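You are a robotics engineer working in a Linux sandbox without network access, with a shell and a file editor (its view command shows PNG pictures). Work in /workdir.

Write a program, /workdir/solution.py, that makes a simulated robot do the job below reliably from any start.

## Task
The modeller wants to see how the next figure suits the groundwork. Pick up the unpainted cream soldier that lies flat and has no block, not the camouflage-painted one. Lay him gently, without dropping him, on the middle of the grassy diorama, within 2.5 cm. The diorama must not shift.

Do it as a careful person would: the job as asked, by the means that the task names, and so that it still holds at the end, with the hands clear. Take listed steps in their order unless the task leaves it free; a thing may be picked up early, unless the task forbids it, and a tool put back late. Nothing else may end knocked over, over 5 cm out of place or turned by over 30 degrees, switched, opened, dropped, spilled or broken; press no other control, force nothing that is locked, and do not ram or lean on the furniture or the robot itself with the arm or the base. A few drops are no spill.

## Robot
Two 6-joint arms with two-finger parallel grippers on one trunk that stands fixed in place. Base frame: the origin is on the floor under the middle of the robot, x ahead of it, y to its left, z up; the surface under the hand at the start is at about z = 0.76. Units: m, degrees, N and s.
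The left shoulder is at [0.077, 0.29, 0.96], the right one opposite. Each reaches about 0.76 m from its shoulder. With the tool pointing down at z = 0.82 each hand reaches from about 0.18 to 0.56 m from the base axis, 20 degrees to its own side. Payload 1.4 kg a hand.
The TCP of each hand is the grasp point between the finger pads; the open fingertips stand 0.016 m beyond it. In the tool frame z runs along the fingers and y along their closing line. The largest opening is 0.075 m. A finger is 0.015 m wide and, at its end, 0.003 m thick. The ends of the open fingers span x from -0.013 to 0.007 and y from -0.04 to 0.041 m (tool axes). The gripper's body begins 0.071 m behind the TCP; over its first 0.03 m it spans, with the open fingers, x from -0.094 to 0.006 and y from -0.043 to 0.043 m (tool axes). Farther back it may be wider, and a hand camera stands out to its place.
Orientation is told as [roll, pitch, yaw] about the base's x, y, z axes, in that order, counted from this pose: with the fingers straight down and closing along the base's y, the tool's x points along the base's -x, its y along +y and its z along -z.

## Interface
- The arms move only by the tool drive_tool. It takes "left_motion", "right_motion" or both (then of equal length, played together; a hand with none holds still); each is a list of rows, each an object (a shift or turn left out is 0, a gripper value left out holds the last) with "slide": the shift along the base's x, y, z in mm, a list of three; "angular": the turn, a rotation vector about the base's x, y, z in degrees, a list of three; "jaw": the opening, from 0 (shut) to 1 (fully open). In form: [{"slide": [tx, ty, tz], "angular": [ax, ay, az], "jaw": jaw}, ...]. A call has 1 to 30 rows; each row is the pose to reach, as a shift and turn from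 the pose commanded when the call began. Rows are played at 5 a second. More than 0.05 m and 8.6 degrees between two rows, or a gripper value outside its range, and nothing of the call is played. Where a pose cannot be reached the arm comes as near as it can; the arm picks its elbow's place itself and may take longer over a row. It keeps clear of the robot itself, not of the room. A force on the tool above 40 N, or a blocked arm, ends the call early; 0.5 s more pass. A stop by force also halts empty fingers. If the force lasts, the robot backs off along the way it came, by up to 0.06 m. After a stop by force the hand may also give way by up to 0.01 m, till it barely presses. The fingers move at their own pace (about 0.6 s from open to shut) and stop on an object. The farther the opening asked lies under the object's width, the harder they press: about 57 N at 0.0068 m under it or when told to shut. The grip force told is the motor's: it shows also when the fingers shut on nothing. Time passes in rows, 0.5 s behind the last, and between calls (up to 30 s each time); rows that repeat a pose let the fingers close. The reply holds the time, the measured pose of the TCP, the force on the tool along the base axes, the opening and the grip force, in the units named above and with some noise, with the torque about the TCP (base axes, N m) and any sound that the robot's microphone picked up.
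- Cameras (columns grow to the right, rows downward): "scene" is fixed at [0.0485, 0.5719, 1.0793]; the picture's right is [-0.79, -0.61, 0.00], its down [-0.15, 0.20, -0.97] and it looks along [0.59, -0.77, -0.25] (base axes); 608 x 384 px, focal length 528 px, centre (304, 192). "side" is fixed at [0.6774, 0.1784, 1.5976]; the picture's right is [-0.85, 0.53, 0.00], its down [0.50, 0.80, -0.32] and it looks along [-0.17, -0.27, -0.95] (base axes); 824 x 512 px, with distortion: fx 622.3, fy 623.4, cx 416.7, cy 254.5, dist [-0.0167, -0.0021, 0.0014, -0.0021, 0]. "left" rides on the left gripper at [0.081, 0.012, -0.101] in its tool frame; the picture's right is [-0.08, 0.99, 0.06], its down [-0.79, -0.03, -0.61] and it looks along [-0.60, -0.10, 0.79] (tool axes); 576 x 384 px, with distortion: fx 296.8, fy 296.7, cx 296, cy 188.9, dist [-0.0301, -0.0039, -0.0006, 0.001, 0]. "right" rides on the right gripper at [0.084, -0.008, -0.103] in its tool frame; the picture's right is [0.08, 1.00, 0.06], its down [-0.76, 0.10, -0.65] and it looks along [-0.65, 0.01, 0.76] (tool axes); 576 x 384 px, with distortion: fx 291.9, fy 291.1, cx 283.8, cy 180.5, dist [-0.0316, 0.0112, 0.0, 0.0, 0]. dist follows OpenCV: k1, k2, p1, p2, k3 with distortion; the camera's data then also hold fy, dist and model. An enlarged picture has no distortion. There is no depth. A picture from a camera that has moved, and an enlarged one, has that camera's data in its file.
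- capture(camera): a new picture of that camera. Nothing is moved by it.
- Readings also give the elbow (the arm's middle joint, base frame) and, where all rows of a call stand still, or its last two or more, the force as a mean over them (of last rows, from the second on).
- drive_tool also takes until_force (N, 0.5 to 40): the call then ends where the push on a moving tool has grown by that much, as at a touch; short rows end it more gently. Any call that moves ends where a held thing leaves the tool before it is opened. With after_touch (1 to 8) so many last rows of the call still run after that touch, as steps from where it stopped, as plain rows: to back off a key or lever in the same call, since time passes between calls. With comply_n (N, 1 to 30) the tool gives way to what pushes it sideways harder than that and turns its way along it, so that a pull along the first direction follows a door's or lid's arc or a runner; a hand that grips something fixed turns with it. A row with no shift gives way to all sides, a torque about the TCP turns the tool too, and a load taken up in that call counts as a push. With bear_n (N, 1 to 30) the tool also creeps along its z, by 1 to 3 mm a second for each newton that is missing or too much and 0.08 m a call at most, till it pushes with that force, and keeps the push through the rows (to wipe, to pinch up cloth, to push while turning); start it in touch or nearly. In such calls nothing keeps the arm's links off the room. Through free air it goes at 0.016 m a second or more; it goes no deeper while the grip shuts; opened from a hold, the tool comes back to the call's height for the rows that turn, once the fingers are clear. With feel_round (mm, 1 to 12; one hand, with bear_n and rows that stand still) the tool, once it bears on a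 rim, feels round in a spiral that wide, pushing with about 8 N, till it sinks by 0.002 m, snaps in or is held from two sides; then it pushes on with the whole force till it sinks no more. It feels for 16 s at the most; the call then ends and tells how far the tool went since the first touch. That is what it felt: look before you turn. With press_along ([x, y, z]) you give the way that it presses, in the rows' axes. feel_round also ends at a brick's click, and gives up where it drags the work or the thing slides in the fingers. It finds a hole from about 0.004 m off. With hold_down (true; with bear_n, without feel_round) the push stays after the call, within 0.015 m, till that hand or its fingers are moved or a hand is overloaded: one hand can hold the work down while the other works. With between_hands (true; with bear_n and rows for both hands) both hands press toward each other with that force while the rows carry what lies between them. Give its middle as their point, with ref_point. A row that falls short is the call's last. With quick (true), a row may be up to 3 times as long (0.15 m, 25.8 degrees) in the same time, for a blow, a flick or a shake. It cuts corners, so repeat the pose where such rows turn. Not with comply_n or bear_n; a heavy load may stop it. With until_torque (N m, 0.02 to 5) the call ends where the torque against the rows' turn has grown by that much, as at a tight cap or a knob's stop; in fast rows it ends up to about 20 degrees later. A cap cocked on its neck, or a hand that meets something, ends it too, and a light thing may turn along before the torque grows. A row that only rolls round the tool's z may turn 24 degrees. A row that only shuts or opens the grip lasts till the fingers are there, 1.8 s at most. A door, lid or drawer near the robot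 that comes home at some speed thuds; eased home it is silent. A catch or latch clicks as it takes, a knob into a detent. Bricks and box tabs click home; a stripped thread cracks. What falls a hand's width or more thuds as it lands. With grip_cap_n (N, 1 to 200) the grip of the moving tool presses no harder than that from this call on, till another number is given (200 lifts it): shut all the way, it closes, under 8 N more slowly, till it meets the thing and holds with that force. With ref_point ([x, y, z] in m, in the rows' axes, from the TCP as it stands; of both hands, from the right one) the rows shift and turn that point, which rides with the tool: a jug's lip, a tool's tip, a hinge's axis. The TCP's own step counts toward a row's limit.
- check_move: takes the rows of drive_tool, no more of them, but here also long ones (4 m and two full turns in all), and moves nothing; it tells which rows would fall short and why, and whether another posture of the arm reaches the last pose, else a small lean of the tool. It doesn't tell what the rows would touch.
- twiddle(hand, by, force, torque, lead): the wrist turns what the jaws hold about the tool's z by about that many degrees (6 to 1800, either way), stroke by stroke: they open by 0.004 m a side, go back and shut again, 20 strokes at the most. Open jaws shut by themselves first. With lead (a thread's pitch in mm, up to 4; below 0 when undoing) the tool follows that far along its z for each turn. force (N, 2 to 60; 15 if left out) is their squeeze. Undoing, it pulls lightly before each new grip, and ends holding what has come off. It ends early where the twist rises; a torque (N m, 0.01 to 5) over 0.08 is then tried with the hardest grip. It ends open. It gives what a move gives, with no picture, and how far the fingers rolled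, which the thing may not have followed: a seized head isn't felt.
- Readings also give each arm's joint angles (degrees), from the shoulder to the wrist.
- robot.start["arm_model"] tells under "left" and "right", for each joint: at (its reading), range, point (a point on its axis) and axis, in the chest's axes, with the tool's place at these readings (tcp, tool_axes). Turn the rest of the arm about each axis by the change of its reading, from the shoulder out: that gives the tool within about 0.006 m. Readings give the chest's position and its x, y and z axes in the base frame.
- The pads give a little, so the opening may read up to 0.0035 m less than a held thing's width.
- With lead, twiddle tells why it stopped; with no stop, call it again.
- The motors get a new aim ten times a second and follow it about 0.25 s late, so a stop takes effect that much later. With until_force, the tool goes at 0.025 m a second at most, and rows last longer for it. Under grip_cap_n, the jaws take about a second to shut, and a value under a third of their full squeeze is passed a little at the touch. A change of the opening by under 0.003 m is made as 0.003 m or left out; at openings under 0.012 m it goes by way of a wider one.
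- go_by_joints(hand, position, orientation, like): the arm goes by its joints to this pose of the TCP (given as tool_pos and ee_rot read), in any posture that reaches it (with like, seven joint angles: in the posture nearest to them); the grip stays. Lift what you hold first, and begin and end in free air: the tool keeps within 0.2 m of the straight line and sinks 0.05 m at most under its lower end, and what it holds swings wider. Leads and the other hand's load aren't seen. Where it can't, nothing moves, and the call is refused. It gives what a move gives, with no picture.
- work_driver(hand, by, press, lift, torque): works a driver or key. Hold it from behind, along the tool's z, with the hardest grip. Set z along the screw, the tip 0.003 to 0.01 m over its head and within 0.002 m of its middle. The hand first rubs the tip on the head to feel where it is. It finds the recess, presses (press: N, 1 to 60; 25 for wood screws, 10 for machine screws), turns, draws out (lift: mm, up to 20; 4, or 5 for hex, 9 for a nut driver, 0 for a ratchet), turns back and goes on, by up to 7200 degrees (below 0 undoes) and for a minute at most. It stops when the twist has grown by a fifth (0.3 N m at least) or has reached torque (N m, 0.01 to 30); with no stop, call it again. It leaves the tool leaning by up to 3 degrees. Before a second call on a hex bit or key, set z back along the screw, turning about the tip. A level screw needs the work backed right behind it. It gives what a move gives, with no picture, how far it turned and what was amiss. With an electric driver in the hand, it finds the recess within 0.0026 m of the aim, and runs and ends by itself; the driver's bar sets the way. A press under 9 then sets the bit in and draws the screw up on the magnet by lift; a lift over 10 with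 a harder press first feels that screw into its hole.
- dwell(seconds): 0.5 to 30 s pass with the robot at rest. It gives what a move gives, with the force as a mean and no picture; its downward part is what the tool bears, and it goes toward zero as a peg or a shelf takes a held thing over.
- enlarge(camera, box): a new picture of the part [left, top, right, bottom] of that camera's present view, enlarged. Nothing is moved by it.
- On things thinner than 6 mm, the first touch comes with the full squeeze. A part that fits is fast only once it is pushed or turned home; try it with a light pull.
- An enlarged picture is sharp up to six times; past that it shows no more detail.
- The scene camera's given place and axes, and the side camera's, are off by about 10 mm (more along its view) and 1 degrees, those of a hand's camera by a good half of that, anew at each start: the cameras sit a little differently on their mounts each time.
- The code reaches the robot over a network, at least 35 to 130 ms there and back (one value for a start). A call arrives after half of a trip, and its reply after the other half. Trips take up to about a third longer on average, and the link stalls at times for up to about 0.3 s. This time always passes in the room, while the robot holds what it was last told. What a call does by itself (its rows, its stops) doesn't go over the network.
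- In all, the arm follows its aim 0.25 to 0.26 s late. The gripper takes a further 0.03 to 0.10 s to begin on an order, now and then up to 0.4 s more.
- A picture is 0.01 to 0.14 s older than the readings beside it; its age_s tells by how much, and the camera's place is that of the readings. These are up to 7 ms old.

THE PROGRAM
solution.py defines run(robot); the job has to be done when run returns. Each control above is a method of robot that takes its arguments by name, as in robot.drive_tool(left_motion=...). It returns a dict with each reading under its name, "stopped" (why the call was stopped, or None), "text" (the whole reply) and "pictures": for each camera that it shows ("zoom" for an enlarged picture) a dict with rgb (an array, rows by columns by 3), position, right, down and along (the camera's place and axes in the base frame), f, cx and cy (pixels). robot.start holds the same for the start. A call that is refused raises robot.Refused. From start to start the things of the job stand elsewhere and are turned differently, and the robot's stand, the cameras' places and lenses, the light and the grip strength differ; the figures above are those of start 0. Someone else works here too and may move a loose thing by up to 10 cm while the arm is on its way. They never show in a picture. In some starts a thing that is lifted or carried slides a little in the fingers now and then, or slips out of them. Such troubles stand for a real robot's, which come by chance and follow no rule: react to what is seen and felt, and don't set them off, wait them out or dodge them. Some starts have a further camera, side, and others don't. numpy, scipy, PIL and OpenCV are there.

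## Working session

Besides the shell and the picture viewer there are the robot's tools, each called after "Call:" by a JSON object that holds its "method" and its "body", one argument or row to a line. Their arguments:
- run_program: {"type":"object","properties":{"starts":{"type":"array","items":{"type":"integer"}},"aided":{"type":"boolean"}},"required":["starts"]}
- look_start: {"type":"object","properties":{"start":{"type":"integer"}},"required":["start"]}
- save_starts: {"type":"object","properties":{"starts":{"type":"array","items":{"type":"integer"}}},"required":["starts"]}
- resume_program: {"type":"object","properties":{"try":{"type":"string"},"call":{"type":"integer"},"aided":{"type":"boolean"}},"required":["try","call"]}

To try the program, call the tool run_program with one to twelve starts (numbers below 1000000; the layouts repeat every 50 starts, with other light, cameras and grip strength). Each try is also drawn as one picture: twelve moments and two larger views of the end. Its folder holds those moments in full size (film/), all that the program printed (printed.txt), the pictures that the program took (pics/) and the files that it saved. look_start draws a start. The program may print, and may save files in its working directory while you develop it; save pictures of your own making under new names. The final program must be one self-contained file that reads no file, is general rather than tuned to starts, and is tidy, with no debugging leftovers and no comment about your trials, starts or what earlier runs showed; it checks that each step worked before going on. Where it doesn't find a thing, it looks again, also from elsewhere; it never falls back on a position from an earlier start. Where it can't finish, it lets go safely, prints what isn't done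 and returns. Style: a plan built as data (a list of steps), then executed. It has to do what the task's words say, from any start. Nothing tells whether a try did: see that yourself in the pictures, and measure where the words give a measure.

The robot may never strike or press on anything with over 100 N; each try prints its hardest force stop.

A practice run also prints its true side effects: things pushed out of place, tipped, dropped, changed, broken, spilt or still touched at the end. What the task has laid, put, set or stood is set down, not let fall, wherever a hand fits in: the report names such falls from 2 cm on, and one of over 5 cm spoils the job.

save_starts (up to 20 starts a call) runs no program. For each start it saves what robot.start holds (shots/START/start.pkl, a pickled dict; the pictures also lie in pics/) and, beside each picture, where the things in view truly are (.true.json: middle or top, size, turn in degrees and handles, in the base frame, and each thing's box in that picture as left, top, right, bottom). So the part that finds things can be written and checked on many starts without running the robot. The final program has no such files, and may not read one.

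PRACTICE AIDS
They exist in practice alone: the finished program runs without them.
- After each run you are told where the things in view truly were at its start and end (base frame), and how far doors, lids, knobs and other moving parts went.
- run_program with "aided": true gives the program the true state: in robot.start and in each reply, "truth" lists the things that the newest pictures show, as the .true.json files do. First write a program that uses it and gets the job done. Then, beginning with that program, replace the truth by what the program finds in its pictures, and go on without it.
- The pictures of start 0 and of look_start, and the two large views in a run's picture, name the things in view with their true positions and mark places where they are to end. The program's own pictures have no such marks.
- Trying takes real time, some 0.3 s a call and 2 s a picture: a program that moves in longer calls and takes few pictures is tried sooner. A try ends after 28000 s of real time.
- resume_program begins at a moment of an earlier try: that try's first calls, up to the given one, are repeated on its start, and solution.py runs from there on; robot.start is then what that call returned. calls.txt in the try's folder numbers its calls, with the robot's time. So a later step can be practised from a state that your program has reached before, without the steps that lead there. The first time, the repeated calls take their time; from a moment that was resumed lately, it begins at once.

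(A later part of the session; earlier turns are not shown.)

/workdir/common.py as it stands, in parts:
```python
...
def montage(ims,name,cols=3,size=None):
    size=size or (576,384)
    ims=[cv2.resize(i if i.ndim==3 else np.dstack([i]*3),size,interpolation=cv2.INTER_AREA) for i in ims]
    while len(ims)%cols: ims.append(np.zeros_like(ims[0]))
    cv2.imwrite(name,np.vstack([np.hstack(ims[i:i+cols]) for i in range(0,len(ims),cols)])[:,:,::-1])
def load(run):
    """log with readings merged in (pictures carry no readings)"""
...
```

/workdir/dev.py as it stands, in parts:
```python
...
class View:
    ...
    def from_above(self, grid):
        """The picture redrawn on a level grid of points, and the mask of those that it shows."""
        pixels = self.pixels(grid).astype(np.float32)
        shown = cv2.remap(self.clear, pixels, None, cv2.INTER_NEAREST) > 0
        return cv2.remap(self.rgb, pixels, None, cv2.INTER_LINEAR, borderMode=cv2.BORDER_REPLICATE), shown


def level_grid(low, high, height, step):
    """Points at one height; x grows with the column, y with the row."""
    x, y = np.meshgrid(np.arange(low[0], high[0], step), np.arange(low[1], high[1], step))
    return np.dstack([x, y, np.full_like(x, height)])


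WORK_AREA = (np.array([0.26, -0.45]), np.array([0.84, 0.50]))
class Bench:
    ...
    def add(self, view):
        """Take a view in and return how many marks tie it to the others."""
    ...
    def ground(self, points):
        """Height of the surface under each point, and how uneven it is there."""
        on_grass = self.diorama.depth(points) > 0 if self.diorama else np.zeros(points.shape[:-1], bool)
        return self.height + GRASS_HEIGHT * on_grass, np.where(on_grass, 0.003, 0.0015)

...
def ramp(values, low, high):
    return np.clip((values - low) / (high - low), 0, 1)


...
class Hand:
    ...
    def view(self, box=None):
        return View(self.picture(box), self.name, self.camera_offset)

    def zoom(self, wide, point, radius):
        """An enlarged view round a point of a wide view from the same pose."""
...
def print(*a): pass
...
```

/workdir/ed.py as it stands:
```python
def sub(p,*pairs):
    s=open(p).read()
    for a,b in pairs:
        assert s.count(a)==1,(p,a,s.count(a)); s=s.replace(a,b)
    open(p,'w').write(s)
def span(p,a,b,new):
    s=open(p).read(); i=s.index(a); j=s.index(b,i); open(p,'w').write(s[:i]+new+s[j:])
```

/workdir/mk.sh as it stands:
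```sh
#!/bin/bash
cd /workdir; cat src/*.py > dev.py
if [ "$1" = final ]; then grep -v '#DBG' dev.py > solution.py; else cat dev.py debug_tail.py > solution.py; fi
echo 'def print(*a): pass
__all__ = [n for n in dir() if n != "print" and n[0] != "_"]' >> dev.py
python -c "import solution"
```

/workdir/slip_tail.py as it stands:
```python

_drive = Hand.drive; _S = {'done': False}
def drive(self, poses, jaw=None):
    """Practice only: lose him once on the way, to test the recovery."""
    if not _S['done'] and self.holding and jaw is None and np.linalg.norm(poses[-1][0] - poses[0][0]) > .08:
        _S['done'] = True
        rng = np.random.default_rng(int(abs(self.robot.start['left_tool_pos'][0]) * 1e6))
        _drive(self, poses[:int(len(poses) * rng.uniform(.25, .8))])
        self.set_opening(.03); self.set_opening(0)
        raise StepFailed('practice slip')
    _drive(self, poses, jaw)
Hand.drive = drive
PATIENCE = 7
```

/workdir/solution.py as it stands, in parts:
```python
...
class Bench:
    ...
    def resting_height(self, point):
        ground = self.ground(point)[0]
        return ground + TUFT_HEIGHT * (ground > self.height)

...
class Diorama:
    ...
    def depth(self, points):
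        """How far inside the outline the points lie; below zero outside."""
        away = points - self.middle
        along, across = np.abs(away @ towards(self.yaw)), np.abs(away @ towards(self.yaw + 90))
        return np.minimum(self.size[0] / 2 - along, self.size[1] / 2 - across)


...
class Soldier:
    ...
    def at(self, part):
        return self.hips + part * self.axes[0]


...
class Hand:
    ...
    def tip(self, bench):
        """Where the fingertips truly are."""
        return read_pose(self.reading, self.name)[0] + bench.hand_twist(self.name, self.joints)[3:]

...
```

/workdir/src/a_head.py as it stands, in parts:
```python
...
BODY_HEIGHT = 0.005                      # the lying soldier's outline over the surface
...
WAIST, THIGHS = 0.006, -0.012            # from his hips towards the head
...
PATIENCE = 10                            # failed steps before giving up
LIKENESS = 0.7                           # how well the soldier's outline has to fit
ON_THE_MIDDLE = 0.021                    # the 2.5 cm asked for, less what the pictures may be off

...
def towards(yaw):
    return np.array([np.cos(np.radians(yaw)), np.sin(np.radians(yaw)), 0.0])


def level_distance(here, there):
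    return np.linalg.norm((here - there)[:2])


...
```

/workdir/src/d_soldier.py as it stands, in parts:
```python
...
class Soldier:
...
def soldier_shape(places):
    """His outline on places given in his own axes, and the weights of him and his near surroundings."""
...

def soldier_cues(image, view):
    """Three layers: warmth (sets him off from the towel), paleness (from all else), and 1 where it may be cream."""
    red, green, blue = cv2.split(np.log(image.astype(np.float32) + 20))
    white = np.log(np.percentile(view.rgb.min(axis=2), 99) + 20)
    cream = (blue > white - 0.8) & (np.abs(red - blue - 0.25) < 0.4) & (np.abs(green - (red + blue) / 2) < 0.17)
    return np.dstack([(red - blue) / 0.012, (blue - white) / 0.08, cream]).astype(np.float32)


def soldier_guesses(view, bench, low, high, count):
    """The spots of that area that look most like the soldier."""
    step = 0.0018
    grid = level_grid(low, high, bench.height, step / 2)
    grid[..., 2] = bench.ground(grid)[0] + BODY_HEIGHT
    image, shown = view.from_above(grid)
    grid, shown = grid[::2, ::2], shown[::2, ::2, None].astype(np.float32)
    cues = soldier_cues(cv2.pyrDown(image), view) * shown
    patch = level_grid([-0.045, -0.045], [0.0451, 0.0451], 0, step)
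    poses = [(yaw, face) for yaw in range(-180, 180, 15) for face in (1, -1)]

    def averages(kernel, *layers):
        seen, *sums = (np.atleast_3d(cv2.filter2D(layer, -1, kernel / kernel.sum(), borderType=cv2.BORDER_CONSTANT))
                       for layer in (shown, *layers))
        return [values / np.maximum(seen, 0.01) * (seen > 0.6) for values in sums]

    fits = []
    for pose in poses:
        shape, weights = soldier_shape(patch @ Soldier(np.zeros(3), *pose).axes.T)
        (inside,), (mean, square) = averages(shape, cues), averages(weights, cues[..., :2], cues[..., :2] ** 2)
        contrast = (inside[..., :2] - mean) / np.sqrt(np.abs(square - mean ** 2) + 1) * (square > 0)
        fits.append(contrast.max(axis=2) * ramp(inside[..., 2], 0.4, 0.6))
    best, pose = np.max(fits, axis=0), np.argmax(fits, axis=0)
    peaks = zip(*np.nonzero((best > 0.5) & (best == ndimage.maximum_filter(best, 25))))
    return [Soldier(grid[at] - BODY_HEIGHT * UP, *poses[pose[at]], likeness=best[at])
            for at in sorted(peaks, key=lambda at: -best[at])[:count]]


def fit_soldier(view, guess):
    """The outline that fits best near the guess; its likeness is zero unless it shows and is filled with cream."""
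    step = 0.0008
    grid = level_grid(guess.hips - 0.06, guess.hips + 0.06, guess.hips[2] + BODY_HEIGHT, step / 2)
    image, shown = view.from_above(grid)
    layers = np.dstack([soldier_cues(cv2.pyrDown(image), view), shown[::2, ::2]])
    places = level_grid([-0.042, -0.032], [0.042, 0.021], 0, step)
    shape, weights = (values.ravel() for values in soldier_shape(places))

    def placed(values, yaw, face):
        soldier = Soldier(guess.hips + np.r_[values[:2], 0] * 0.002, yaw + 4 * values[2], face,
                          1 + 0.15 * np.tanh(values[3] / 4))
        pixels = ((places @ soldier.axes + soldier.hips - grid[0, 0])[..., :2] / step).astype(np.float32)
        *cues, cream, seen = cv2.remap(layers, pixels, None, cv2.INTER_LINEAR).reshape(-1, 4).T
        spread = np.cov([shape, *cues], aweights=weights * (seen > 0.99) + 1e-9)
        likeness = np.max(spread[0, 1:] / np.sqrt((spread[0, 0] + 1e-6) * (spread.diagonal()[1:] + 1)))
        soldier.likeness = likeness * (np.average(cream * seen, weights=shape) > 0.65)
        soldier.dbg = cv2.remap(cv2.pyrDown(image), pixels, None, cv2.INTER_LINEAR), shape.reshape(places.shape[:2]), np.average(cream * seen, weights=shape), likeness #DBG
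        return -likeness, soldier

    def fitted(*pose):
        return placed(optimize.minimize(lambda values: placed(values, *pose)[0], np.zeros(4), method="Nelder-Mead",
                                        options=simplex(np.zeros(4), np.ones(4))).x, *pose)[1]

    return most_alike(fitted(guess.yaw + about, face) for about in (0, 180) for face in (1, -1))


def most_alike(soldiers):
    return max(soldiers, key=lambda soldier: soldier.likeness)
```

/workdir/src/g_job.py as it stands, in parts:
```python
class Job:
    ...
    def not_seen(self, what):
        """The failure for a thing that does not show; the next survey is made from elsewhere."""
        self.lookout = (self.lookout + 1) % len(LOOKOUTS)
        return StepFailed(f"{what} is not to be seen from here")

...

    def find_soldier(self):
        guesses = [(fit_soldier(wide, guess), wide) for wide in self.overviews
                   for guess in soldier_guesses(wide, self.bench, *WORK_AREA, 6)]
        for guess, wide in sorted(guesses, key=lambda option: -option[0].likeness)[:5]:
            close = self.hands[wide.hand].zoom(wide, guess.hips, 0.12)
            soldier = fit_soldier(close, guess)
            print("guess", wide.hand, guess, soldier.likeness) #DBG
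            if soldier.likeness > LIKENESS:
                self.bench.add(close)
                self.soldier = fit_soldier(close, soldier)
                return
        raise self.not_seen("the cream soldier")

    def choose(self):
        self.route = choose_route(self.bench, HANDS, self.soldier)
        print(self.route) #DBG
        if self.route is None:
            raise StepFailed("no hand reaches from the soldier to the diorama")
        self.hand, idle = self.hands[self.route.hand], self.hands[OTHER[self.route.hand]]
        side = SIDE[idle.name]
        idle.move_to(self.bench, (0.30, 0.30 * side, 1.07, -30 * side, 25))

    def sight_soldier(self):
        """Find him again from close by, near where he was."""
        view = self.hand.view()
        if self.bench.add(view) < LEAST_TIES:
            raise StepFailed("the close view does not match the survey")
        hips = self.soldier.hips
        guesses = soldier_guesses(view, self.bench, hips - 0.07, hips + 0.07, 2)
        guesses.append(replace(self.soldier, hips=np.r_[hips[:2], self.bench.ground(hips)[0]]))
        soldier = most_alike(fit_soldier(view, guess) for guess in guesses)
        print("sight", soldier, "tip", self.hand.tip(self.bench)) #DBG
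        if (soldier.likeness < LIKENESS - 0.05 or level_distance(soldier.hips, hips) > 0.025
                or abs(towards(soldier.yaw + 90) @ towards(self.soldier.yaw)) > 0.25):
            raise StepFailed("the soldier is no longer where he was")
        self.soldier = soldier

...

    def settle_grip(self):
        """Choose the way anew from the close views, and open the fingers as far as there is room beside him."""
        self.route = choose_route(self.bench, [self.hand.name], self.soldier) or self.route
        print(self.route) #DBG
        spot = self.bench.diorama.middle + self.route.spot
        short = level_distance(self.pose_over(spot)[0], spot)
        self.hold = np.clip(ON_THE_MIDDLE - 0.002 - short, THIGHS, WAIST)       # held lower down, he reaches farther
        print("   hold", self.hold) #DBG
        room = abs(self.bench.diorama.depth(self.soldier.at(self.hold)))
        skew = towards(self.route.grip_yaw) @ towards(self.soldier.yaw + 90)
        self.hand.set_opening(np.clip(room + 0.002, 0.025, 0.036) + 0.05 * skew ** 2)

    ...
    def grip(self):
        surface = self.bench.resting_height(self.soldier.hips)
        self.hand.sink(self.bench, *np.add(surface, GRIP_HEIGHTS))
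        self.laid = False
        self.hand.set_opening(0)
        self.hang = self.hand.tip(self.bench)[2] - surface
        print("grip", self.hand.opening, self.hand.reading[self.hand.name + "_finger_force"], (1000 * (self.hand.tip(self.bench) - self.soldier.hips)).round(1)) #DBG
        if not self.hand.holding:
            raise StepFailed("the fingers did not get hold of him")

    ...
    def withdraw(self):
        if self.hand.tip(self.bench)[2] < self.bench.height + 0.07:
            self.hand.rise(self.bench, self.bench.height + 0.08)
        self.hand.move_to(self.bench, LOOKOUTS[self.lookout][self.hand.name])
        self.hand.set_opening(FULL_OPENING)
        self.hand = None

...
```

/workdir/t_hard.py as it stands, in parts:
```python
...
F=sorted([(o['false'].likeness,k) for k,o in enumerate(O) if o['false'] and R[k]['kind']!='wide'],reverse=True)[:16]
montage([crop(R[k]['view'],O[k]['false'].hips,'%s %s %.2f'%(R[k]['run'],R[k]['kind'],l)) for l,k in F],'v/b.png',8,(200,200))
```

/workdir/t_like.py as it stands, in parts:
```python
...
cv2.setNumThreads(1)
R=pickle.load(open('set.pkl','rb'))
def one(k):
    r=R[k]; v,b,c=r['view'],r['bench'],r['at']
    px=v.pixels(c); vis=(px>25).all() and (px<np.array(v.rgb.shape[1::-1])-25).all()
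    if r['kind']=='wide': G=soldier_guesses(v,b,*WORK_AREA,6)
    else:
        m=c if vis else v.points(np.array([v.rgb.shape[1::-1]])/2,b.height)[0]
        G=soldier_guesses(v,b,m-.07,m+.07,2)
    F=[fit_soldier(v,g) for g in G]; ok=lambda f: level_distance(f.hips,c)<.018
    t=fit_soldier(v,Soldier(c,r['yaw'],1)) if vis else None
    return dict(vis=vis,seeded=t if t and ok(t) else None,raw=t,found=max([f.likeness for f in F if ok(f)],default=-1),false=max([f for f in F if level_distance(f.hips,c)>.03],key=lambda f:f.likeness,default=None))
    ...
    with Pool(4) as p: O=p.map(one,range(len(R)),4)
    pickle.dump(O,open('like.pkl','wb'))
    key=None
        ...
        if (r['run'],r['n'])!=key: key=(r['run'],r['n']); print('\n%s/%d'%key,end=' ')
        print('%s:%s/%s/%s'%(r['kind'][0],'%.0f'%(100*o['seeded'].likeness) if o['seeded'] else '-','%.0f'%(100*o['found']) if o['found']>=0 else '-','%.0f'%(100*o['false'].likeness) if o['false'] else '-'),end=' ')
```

View /workdir/v/a.png

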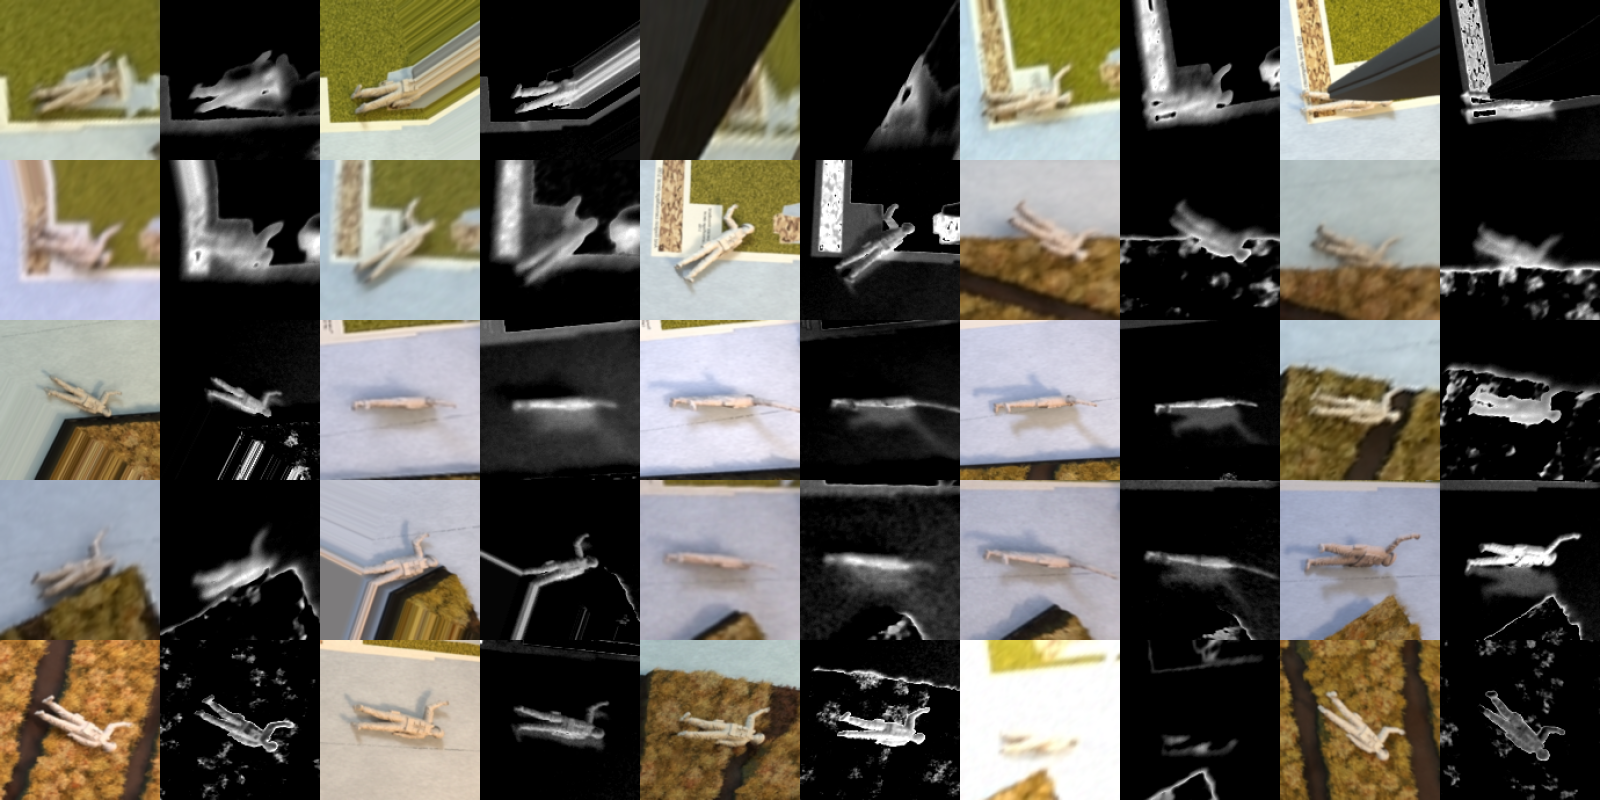

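```bash
cd /workdir && cp -r src src_022 && python - <<'E'
from ed import *
span('src/d_soldier.py','def soldier_cues(','def soldier_guesses(','''def soldier_cues(image, view):
    """Layers that set him off from the towel, from darker ground and from both at once; last, 1 where it may be cream."""
    colours = np.log(view.rgb[::3, ::3].reshape(-1, 3) + 20.0)
    white = np.percentile(colours.min(axis=1), 99)
    pale = colours[colours[:, 2] > white - 0.35]
    towel = np.percentile(pale[:, :1] - pale, 30, axis=0)
    red, green, blue = cv2.split(np.log(image.astype(np.float32) + 20))
    warmth, paleness = red - blue, blue - white
    blush = ramp(red - green - towel[1], 0.04, 0.12) * ramp(warmth - towel[2], 0.85, 0.55) * ramp(paleness, -1.2, -0.8)
    cream = (paleness > -0.8) & (np.abs(warmth - 0.25) < 0.4) & (np.abs(green - (red + blue) / 2) < 0.17)
    return np.dstack([warmth / 0.012, paleness / 0.08, blush / 0.1, cream]).astype(np.float32)


''')
sub('src/d_soldier.py',
 ('averages(weights, cues[..., :2], cues[..., :2] ** 2)','averages(weights, cues[..., :3], cues[..., :3] ** 2)'),
 ('(inside[..., :2] - mean)','(inside[..., :3] - mean)'),('ramp(inside[..., 2], 0.4, 0.6)','ramp(inside[..., 3], 0.4, 0.6)'),
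 ('''    layers = np.dstack([soldier_cues(cv2.pyrDown(image), view), shown[::2, ::2]])
''','''    layers = [*cv2.split(soldier_cues(cv2.pyrDown(image), view)), shown[::2, ::2].astype(np.float32)]
'''),
 ('cv2.remap(layers, pixels, None, cv2.INTER_LINEAR).reshape(-1, 4).T','(cv2.remap(layer, pixels, None, cv2.INTER_LINEAR).ravel() for layer in layers)'),
 ('''    return max(soldiers, key=lambda soldier: soldier.likeness)
''','''    return max(soldiers, key=lambda soldier: soldier.likeness)


def soldier_near(view, bench, guess, reach):
    """The best fit at the guess or within reach of it."""
    guess = replace(guess, hips=np.r_[guess.hips[:2], bench.ground(guess.hips)[0]])
    others = soldier_guesses(view, bench, guess.hips - reach, guess.hips + reach, 2)
    return most_alike(fit_soldier(view, each) for each in [guess, *others])
'''))
span('src/g_job.py','    def find_soldier(self):','    def choose(self):','''    def soldier_leads(self):
        """Where he last was, then the spots that look most like him; each with the overview to enlarge."""
        if self.soldier:
            yield from ((self.soldier, wide) for wide in
                        sorted(self.overviews, key=lambda wide: level_distance(wide.position, self.soldier.hips)))
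        guesses = [(fit_soldier(wide, guess), wide) for wide in self.overviews
                   for guess in soldier_guesses(wide, self.bench, *WORK_AREA, 6)]
        yield from sorted(guesses, key=lambda lead: -lead[0].likeness)[:5]

    def find_soldier(self):
        finds = []
        for guess, wide in self.soldier_leads():
            close = self.hands[wide.hand].zoom(wide, guess.hips, 0.12)
            finds.append((soldier_near(close, self.bench, guess, 0.1), close))
            print("guess", wide.hand, guess, finds[-1][0].likeness) #DBG
            if finds[-1][0].likeness > SURE_LIKENESS:
                break
        soldier, close = max(finds, key=lambda find: find[0].likeness, default=(None, None))
        if soldier is None or soldier.likeness < LIKENESS:
            raise self.not_seen("the cream soldier")
        self.bench.add(close)
        self.soldier = fit_soldier(close, soldier)

''')
sub('src/g_job.py',('''        hips = self.soldier.hips
        guesses = soldier_guesses(view, self.bench, hips - 0.07, hips + 0.07, 2)
        guesses.append(replace(self.soldier, hips=np.r_[hips[:2], self.bench.ground(hips)[0]]))
        soldier = most_alike(fit_soldier(view, guess) for guess in guesses)
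''','''        soldier = soldier_near(view, self.bench, self.soldier, 0.07)
'''),('level_distance(soldier.hips, hips)','level_distance(soldier.hips, self.soldier.hips)'))
sub('src/a_head.py',("LIKENESS = 0.7  ","SURE_LIKENESS = 0.8\nLIKENESS = 0.7  "))
sub('t_like.py',("R=pickle.load(open('set.pkl','rb'))","R=[r for r in pickle.load(open('set.pkl','rb')) if r['kind']!='wide' or r['n']<2 and (r['run'][:3]!='022' or r['run'][-1] in '04')]"),('Pool(4)','Pool(2)'),("t=fit_soldier(v,Soldier(c,r['yaw'],1)) if vis else None","t=None"),("'%s:%s/%s/%s'%(r['kind'][0],'%.0f'%(100*o['seeded'].likeness) if o['seeded'] else '-',","'%s:%s/%s'%(r['kind'][0],"))
E
./mk.sh; export OMP_NUM_THREADS=1 OPENBLAS_NUM_THREADS=1; time python t_like.py | paste - - - | cut -c1-260
```

```text
	012_324/0 w:79/67 w:81/65 z:84/60 c:86/62 c:85/62 c:85/62 	012_324/1 w:71/65 w:64/68 z:-/63 z:-/65 z:-/65 z:-/61 z:83/30 
012_324/2 z:82/34 z:-/65 z:-/66 z:-/65 z:-/63 	012_324/3 z:-/69 c:-/60 	012_324/6 z:83/35 c:64/36 
012_327/0 w:81/70 w:86/61 z:81/53 c:84/0 c:83/0 c:82/0 	012_327/1 w:-/66 w:66/61 z:-/60 z:-/60 z:-/55 z:-/57 z:-/50 	012_327/2 z:-/62 z:-/62 z:-/60 z:-/62 z:-/63 
012_327/3 z:-/62 z:-/62 z:-/50 z:-/60 z:-/61 	012_327/7 z:-/59 z:-/60 z:-/59 z:-/55 z:-/55 	012_329/0 w:74/78 w:81/64 z:84/62 c:88/36 c:86/40 
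012_329/1 w:-/63 w:56/62 z:-/66 z:-/55 z:-/62 z:-/62 z:-/62 	012_329/2 z:-/65 z:-/68 z:-/62 z:-/61 z:-/62 	012_329/3 z:-/68 z:-/63 z:-/0 z:-/64 z:-/63 
012_329/5 z:-/73 c:-/48 	012_329/6 z:-/62 z:-/63 z:-/62 z:-/57 z:-/56 	012_334/0 w:79/65 w:82/65 z:88/62 c:87/45 c:86/54 
012_334/1 w:76/64 w:72/66 z:-/66 z:-/62 z:-/63 z:-/63 z:79/0 	012_334/2 z:-/70 z:-/61 z:-/58 z:-/55 z:-/66 	012_334/3 z:-/68 z:-/68 z:-/63 z:-/62 z:-/67 
012_334/7 z:-/69 z:-/63 z:-/62 z:-/62 z:-/63 	019_402/0 w:75/65 w:84/62 z:85/61 c:81/72 c:86/42 c:83/42 	019_402/1 w:83/65 w:76/63 z:88/39 c:88/39 c:88/0 
019_402/2 z:86/- 	019_404/0 w:79/66 w:83/62 z:85/62 c:85/63 c:85/55 	019_404/1 w:-/66 w:77/62 z:-/62 z:-/59 z:-/63 z:-/63 z:-/57 
019_404/2 z:-/78 z:-/62 z:-/57 z:-/63 z:-/64 	019_404/3 z:-/66 z:-/66 z:-/63 z:-/71 z:-/60 	019_404/5 z:-/73 
019_406/0 w:79/63 w:87/58 z:86/59 c:89/59 c:89/59 	019_406/1 w:70/77 w:87/60 z:-/63 	019_406/2 z:-/67 z:-/69 z:-/59 z:-/63 z:-/66 
019_406/3 z:-/62 z:-/55 z:-/62 z:-/54 z:88/31 	019_406/5 z:-/66 z:-/62 z:-/60 z:-/63 z:-/50 	019_408/0 w:76/68 w:84/65 z:86/63 c:86/66 c:84/65 
019_408/1 w:77/68 w:82/65 z:85/- c:85/37 c:87/42 	019_408/2 z:88/- 	019_410/0 w:77/65 w:84/64 z:88/61 c:89/59 c:89/61 c:89/61 
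019_410/1 w:70/65 w:70/65 z:72/62 c:69/56 c:67/61 	019_410/2 z:71/0 c:70/36 c:66/60 	019_410/3 z:69/25 z:70/47 c:70/56 c:66/0 c:66/0 
019_410/4 z:71/40 c:67/0 c:64/58 	019_410/5 z:71/38 c:67/0 c:64/0 	019_410/6 z:71/39 c:68/0 c:64/0 
019_418/0 w:81/66 w:87/63 z:88/56 c:89/59 c:87/57 c:86/60 	019_418/1 w:81/65 w:85/66 z:87/36 c:81/31 c:81/0 	019_418/2 z:87/- 
019_422/0 w:77/65 w:81/64 z:84/62 c:88/62 c:87/63 	019_422/1 w:78/65 w:85/64 z:-/61 z:-/58 z:-/62 z:90/- z:-/62 	019_422/2 z:-/68 z:-/63 z:-/63 z:-/66 z:84/33 
019_422/3 z:-/66 z:-/62 z:-/63 z:-/63 z:-/51 	019_422/6 z:-/64 z:-/64 z:89/- z:-/63 z:85/24 	019_428/0 w:78/63 w:85/63 z:88/61 c:90/61 c:89/61 c:89/61 
019_428/1 w:71/63 w:69/63 z:-/76 z:71/61 c:67/52 c:65/52 c:65/52 	019_428/2 z:-/0 z:69/37 z:63/31 z:-/62 z:-/59 	019_428/3 z:-/64 z:68/42 z:-/30 z:-/64 z:-/62 
019_428/6 z:-/29 z:-/64 z:68/0 z:-/64 z:-/62 	022_450/0 w:78/65 w:82/62 z:88/66 c:89/60 c:83/61 	022_450/1 w:78/60 w:81/60 z:87/64 c:88/60 c:83/61 
022_450/2 z:84/- 	022_453/0 z:84/57 c:86/61 c:86/41 	022_453/1 z:87/- 
022_458/0 z:87/55 c:88/50 c:87/48 	022_458/1 z:87/- 	022_460/0 w:78/64 w:86/61 z:86/61 c:89/61 c:85/62 c:85/62 
022_460/1 w:80/64 w:85/66 z:86/- 	022_463/0 z:87/67 c:89/56 c:88/48 	022_463/1 z:86/41 c:82/45 c:81/41 
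022_463/2 z:85/- 	022_464/0 w:79/64 w:83/62 z:88/61 c:89/60 c:86/60 c:86/60 	022_464/1 w:80/64 w:83/61 z:83/- 
022_466/0 z:85/62 c:87/62 c:85/53 	022_466/1 z:80/- 	022_470/0 w:68/69 w:81/66 z:86/62 c:87/41 c:86/62 
022_470/1 w:81/76 w:85/65 z:86/- 	022_478/0 z:87/62 c:89/63 c:89/63 	022_478/1 z:86/- 
022_483/0 z:81/80 c:83/59 c:85/41 	022_483/1 z:82/- 	022_492/0 z:84/62 c:87/64 c:85/64 c:85/41 
022_492/1 z:83/- 	022_500/0 w:77/70 w:81/64 z:88/61 c:88/62 c:83/63 	022_500/1 w:85/67 w:83/65 z:86/- 
real	6m49.105s
user	13m2.747s
sys	0m5.243s
```

```bash
cd /workdir && cat > t_false.py <<'E'
from t_like import *
O=pickle.load(open('like.pkl','rb'))
def crop(v,c,txt):
    g=level_grid(c-.055,c+.055,c[2]+BODY_HEIGHT,.0004); im=cv2.pyrDown(v.from_above(g)[0]); cue=soldier_cues(im,v)[...,2]*25.5
    im=np.hstack([im,np.dstack([np.uint8(cue)]*3)]); cv2.putText(im,txt,(2,14),0,.45,(255,0,255),1); return im
F=sorted([(o['false'].likeness,k) for k,o in enumerate(O) if o['false']],reverse=True)[:15]
montage([crop(R[k]['view'],O[k]['false'].hips,'%s %s %.2f'%(R[k]['run'],R[k]['kind'],l)) for l,k in F],'v/b.png',5,(320,160))
E
python t_false.py
```

```text
(no output)
```

View /workdir/v/b.png

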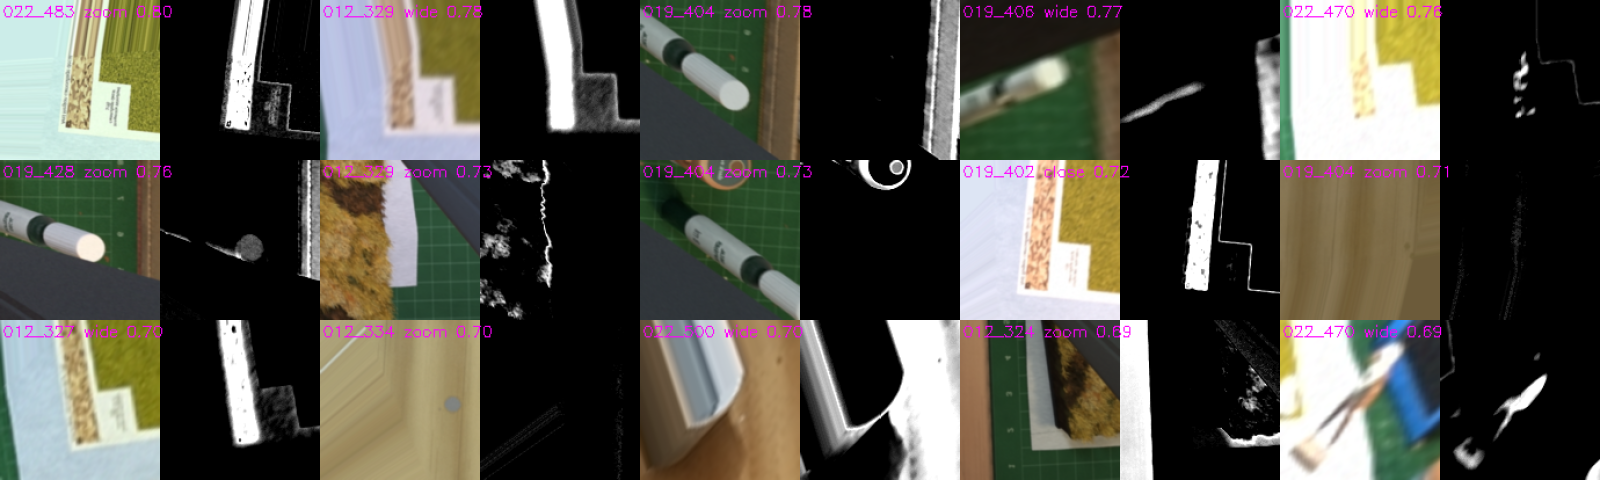

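```bash
cd /workdir && python - <<'E'
from ed import *
span('src/d_soldier.py','def fit_soldier(','    step = 0.0008','''def fit_soldier(view, guess):
    """The outline that fits best near the guess. What is not cream, is hidden or is more like a bar loses likeness."""
''')
sub('src/d_soldier.py',
 ('''in soldier_shape(places))
''','''in soldier_shape(places))
    bar = (np.abs(places[..., :2]) < [0.032, 0.007]).all(axis=2).ravel()
'''))
span('src/d_soldier.py','        spread = np.cov(','        soldier.dbg','''        spread = np.cov([shape, bar, *cues], aweights=weights * (seen > 0.99) + 1e-9)
        deviations = np.sqrt(spread.diagonal() + [1e-6, 1e-6, 1, 1, 1])
        as_soldier, as_bar = (spread / np.outer(deviations, deviations))[:2, 2:]
        soldier.likeness = (np.minimum(as_soldier, 2 * as_soldier - as_bar).max() * np.sqrt(np.average(seen, weights=weights))
                            * (np.average(cream * seen, weights=shape) > 0.65))
''')
span('src/d_soldier.py','        soldier.dbg','\n    def fitted','''        return -as_soldier.max(), soldier
''')
E
./mk.sh; export OMP_NUM_THREADS=1 OPENBLAS_NUM_THREADS=1; time python t_like.py | paste - - - | cut -c1-260
```

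```text
	012_324/0 w:79/67 w:81/64 z:84/60 c:86/62 c:85/62 c:85/62 	012_324/1 w:71/57 w:64/62 z:-/59 z:-/62 z:-/62 z:-/58 z:67/30 
012_324/2 z:73/34 z:-/65 z:-/63 z:-/65 z:-/63 	012_324/3 z:-/58 c:-/55 	012_324/6 z:70/35 c:64/36 
012_327/0 w:81/64 w:86/60 z:81/53 c:84/0 c:83/0 c:82/0 	012_327/1 w:-/63 w:66/61 z:-/60 z:-/60 z:-/54 z:-/57 z:-/50 	012_327/2 z:-/62 z:-/62 z:-/60 z:-/62 z:-/53 
012_327/3 z:-/62 z:-/61 z:-/37 z:-/60 z:-/60 	012_327/7 z:-/59 z:-/60 z:-/59 z:-/55 z:-/53 	012_329/0 w:74/62 w:81/62 z:84/62 c:88/33 c:86/36 
012_329/1 w:-/63 w:56/62 z:-/47 z:-/54 z:-/62 z:-/62 z:-/58 	012_329/2 z:-/43 z:-/46 z:-/58 z:-/50 z:-/47 	012_329/3 z:-/47 z:-/63 z:-/0 z:-/64 z:-/63 
012_329/5 z:-/54 c:-/48 	012_329/6 z:-/61 z:-/63 z:-/62 z:-/51 z:-/44 	012_334/0 w:79/64 w:82/61 z:88/62 c:87/44 c:86/54 
012_334/1 w:76/62 w:72/61 z:-/47 z:-/62 z:-/63 z:-/63 z:79/0 	012_334/2 z:-/51 z:-/47 z:-/46 z:-/41 z:-/61 	012_334/3 z:-/52 z:-/51 z:-/63 z:-/62 z:-/48 
012_334/7 z:-/56 z:-/63 z:-/62 z:-/50 z:-/63 	019_402/0 w:75/57 w:84/60 z:85/61 c:81/47 c:86/40 c:83/39 	019_402/1 w:83/60 w:76/59 z:88/36 c:88/38 c:88/0 
019_402/2 z:86/- 	019_404/0 w:79/66 w:83/60 z:85/62 c:85/52 c:85/50 	019_404/1 w:-/66 w:77/61 z:-/62 z:-/59 z:-/56 z:-/55 z:-/57 
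019_404/2 z:-/60 z:-/61 z:-/57 z:-/54 z:-/54 	019_404/3 z:-/66 z:-/66 z:-/63 z:-/52 z:-/56 	019_404/5 z:-/59 
019_406/0 w:79/63 w:87/58 z:86/59 c:89/59 c:89/59 	019_406/1 w:70/64 w:87/60 z:-/57 	019_406/2 z:-/56 z:-/47 z:-/59 z:-/63 z:-/61 
019_406/3 z:-/49 z:-/43 z:-/49 z:-/54 z:88/30 	019_406/5 z:-/41 z:-/52 z:-/60 z:-/63 z:-/50 	019_408/0 w:76/68 w:84/64 z:86/63 c:86/66 c:84/65 
019_408/1 w:77/68 w:82/65 z:85/- c:85/35 c:87/34 	019_408/2 z:88/- 	019_410/0 w:77/65 w:84/59 z:88/61 c:89/59 c:89/61 c:89/61 
019_410/1 w:70/64 w:70/59 z:72/62 c:69/56 c:67/61 	019_410/2 z:71/0 c:70/35 c:66/60 	019_410/3 z:69/16 z:70/37 c:70/56 c:66/0 c:66/0 
019_410/4 z:71/33 c:67/0 c:64/52 	019_410/5 z:71/30 c:67/0 c:64/0 	019_410/6 z:71/29 c:68/0 c:64/0 
019_418/0 w:81/66 w:87/63 z:88/56 c:89/59 c:87/57 c:86/60 	019_418/1 w:81/65 w:85/62 z:87/29 c:81/28 c:81/0 	019_418/2 z:87/- 
019_422/0 w:77/64 w:81/62 z:84/62 c:88/62 c:87/63 	019_422/1 w:78/63 w:85/62 z:-/61 z:-/58 z:-/61 z:68/- z:-/57 	019_422/2 z:-/59 z:-/63 z:-/63 z:-/49 z:75/25 
019_422/3 z:-/50 z:-/62 z:-/63 z:-/63 z:-/49 	019_422/6 z:-/64 z:-/64 z:85/- z:-/63 z:77/24 	019_428/0 w:78/61 w:85/61 z:88/61 c:90/61 c:89/61 c:89/61 
019_428/1 w:71/61 w:69/60 z:-/61 z:71/61 c:67/47 c:65/52 c:65/51 	019_428/2 z:-/0 z:69/36 z:63/29 z:-/62 z:-/59 	019_428/3 z:-/64 z:68/33 z:-/30 z:-/64 z:-/62 
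019_428/6 z:-/29 z:-/64 z:68/0 z:-/64 z:-/62 	022_450/0 w:68/60 w:82/59 z:88/53 c:89/60 c:83/61 	022_450/1 w:78/59 w:81/60 z:87/53 c:88/60 c:83/61 
022_450/2 z:84/- 	022_453/0 z:84/56 c:86/60 c:86/38 	022_453/1 z:87/- 
022_458/0 z:87/55 c:88/43 c:87/31 	022_458/1 z:87/- 	022_460/0 w:78/64 w:86/59 z:86/61 c:89/61 c:85/62 c:85/62 
022_460/1 w:80/63 w:85/60 z:86/- 	022_463/0 z:87/53 c:89/54 c:88/48 	022_463/1 z:86/41 c:82/45 c:81/41 
022_463/2 z:85/- 	022_464/0 w:79/63 w:83/62 z:88/61 c:89/60 c:86/60 c:86/60 	022_464/1 w:80/63 w:83/61 z:83/- 
022_466/0 z:85/62 c:87/62 c:85/53 	022_466/1 z:80/- 	022_470/0 w:64/69 w:81/66 z:86/62 c:87/31 c:86/62 
022_470/1 w:81/66 w:85/65 z:86/- 	022_478/0 z:87/62 c:89/63 c:89/63 	022_478/1 z:86/- 
022_483/0 z:81/61 c:83/49 c:85/39 	022_483/1 z:82/- 	022_492/0 z:84/62 c:87/64 c:85/64 c:85/37 
022_492/1 z:83/- 	022_500/0 w:75/68 w:81/62 z:88/61 c:88/62 c:83/63 	022_500/1 w:85/67 w:83/65 z:86/- 
real	6m9.468s
user	11m51.142s
sys	0m4.766s
```

```bash
cd /workdir && python - <<'E'
from ed import *
span('src/a_head.py',"SURE_LIKENESS = 0.8","ON_THE_MIDDLE",'''LIKENESS = 0.675                         # how well the soldier's outline has to fit
SURE_LIKENESS = 0.78                     # with this fit there is no need to look further
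''')
sub('src/g_job.py',
('''        self.hold = np.clip(ON_THE_MIDDLE - 0.002 - short, THIGHS, WAIST)       # held lower down, he reaches farther
        print("   hold", self.hold) #DBG
        room = abs(self.bench.diorama.depth(self.soldier.at(self.hold)))
''','''        highest = np.clip(ON_THE_MIDDLE - 0.002 - short, THIGHS, WAIST)       # held lower down, he reaches farther
        self.hold = max(np.linspace(highest, THIGHS, 7), key=lambda part: min(self.room_at(part), 0.022))
        print("   hold", self.hold, self.room_at(self.hold)) #DBG
'''),
('np.clip(room + 0.002, 0.025, 0.036)','np.clip(self.room_at(self.hold) + 0.002, 0.025, 0.036)'),
('''    def settle_grip(self):
''','''    def room_at(self, part):
        """How far that part of him lies from the diorama's edge."""
        return abs(self.bench.diorama.depth(self.soldier.at(part)))

    def settle_grip(self):
'''),
('''        surface = self.bench.resting_height(self.soldier.hips)
''','''        fingers = np.outer([-1, 1], (self.hand.opening / 2 + 0.002) * towards(self.route.grip_yaw + 90))
        surface = self.bench.resting_height(self.hand.tip(self.bench) + fingers).max()
'''),
('''        if self.hand.tip(self.bench)[2] < self.bench.height + 0.07:
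''','''        tip = self.hand.tip(self.bench)
        if tip[2] < self.bench.height + 0.065:
            self.soldier = replace(self.soldier, hips=tip)
'''))
E
./mk.sh; cat slip_tail.py >> solution.py; python -c "import solution"
```

```text
(no output)
```

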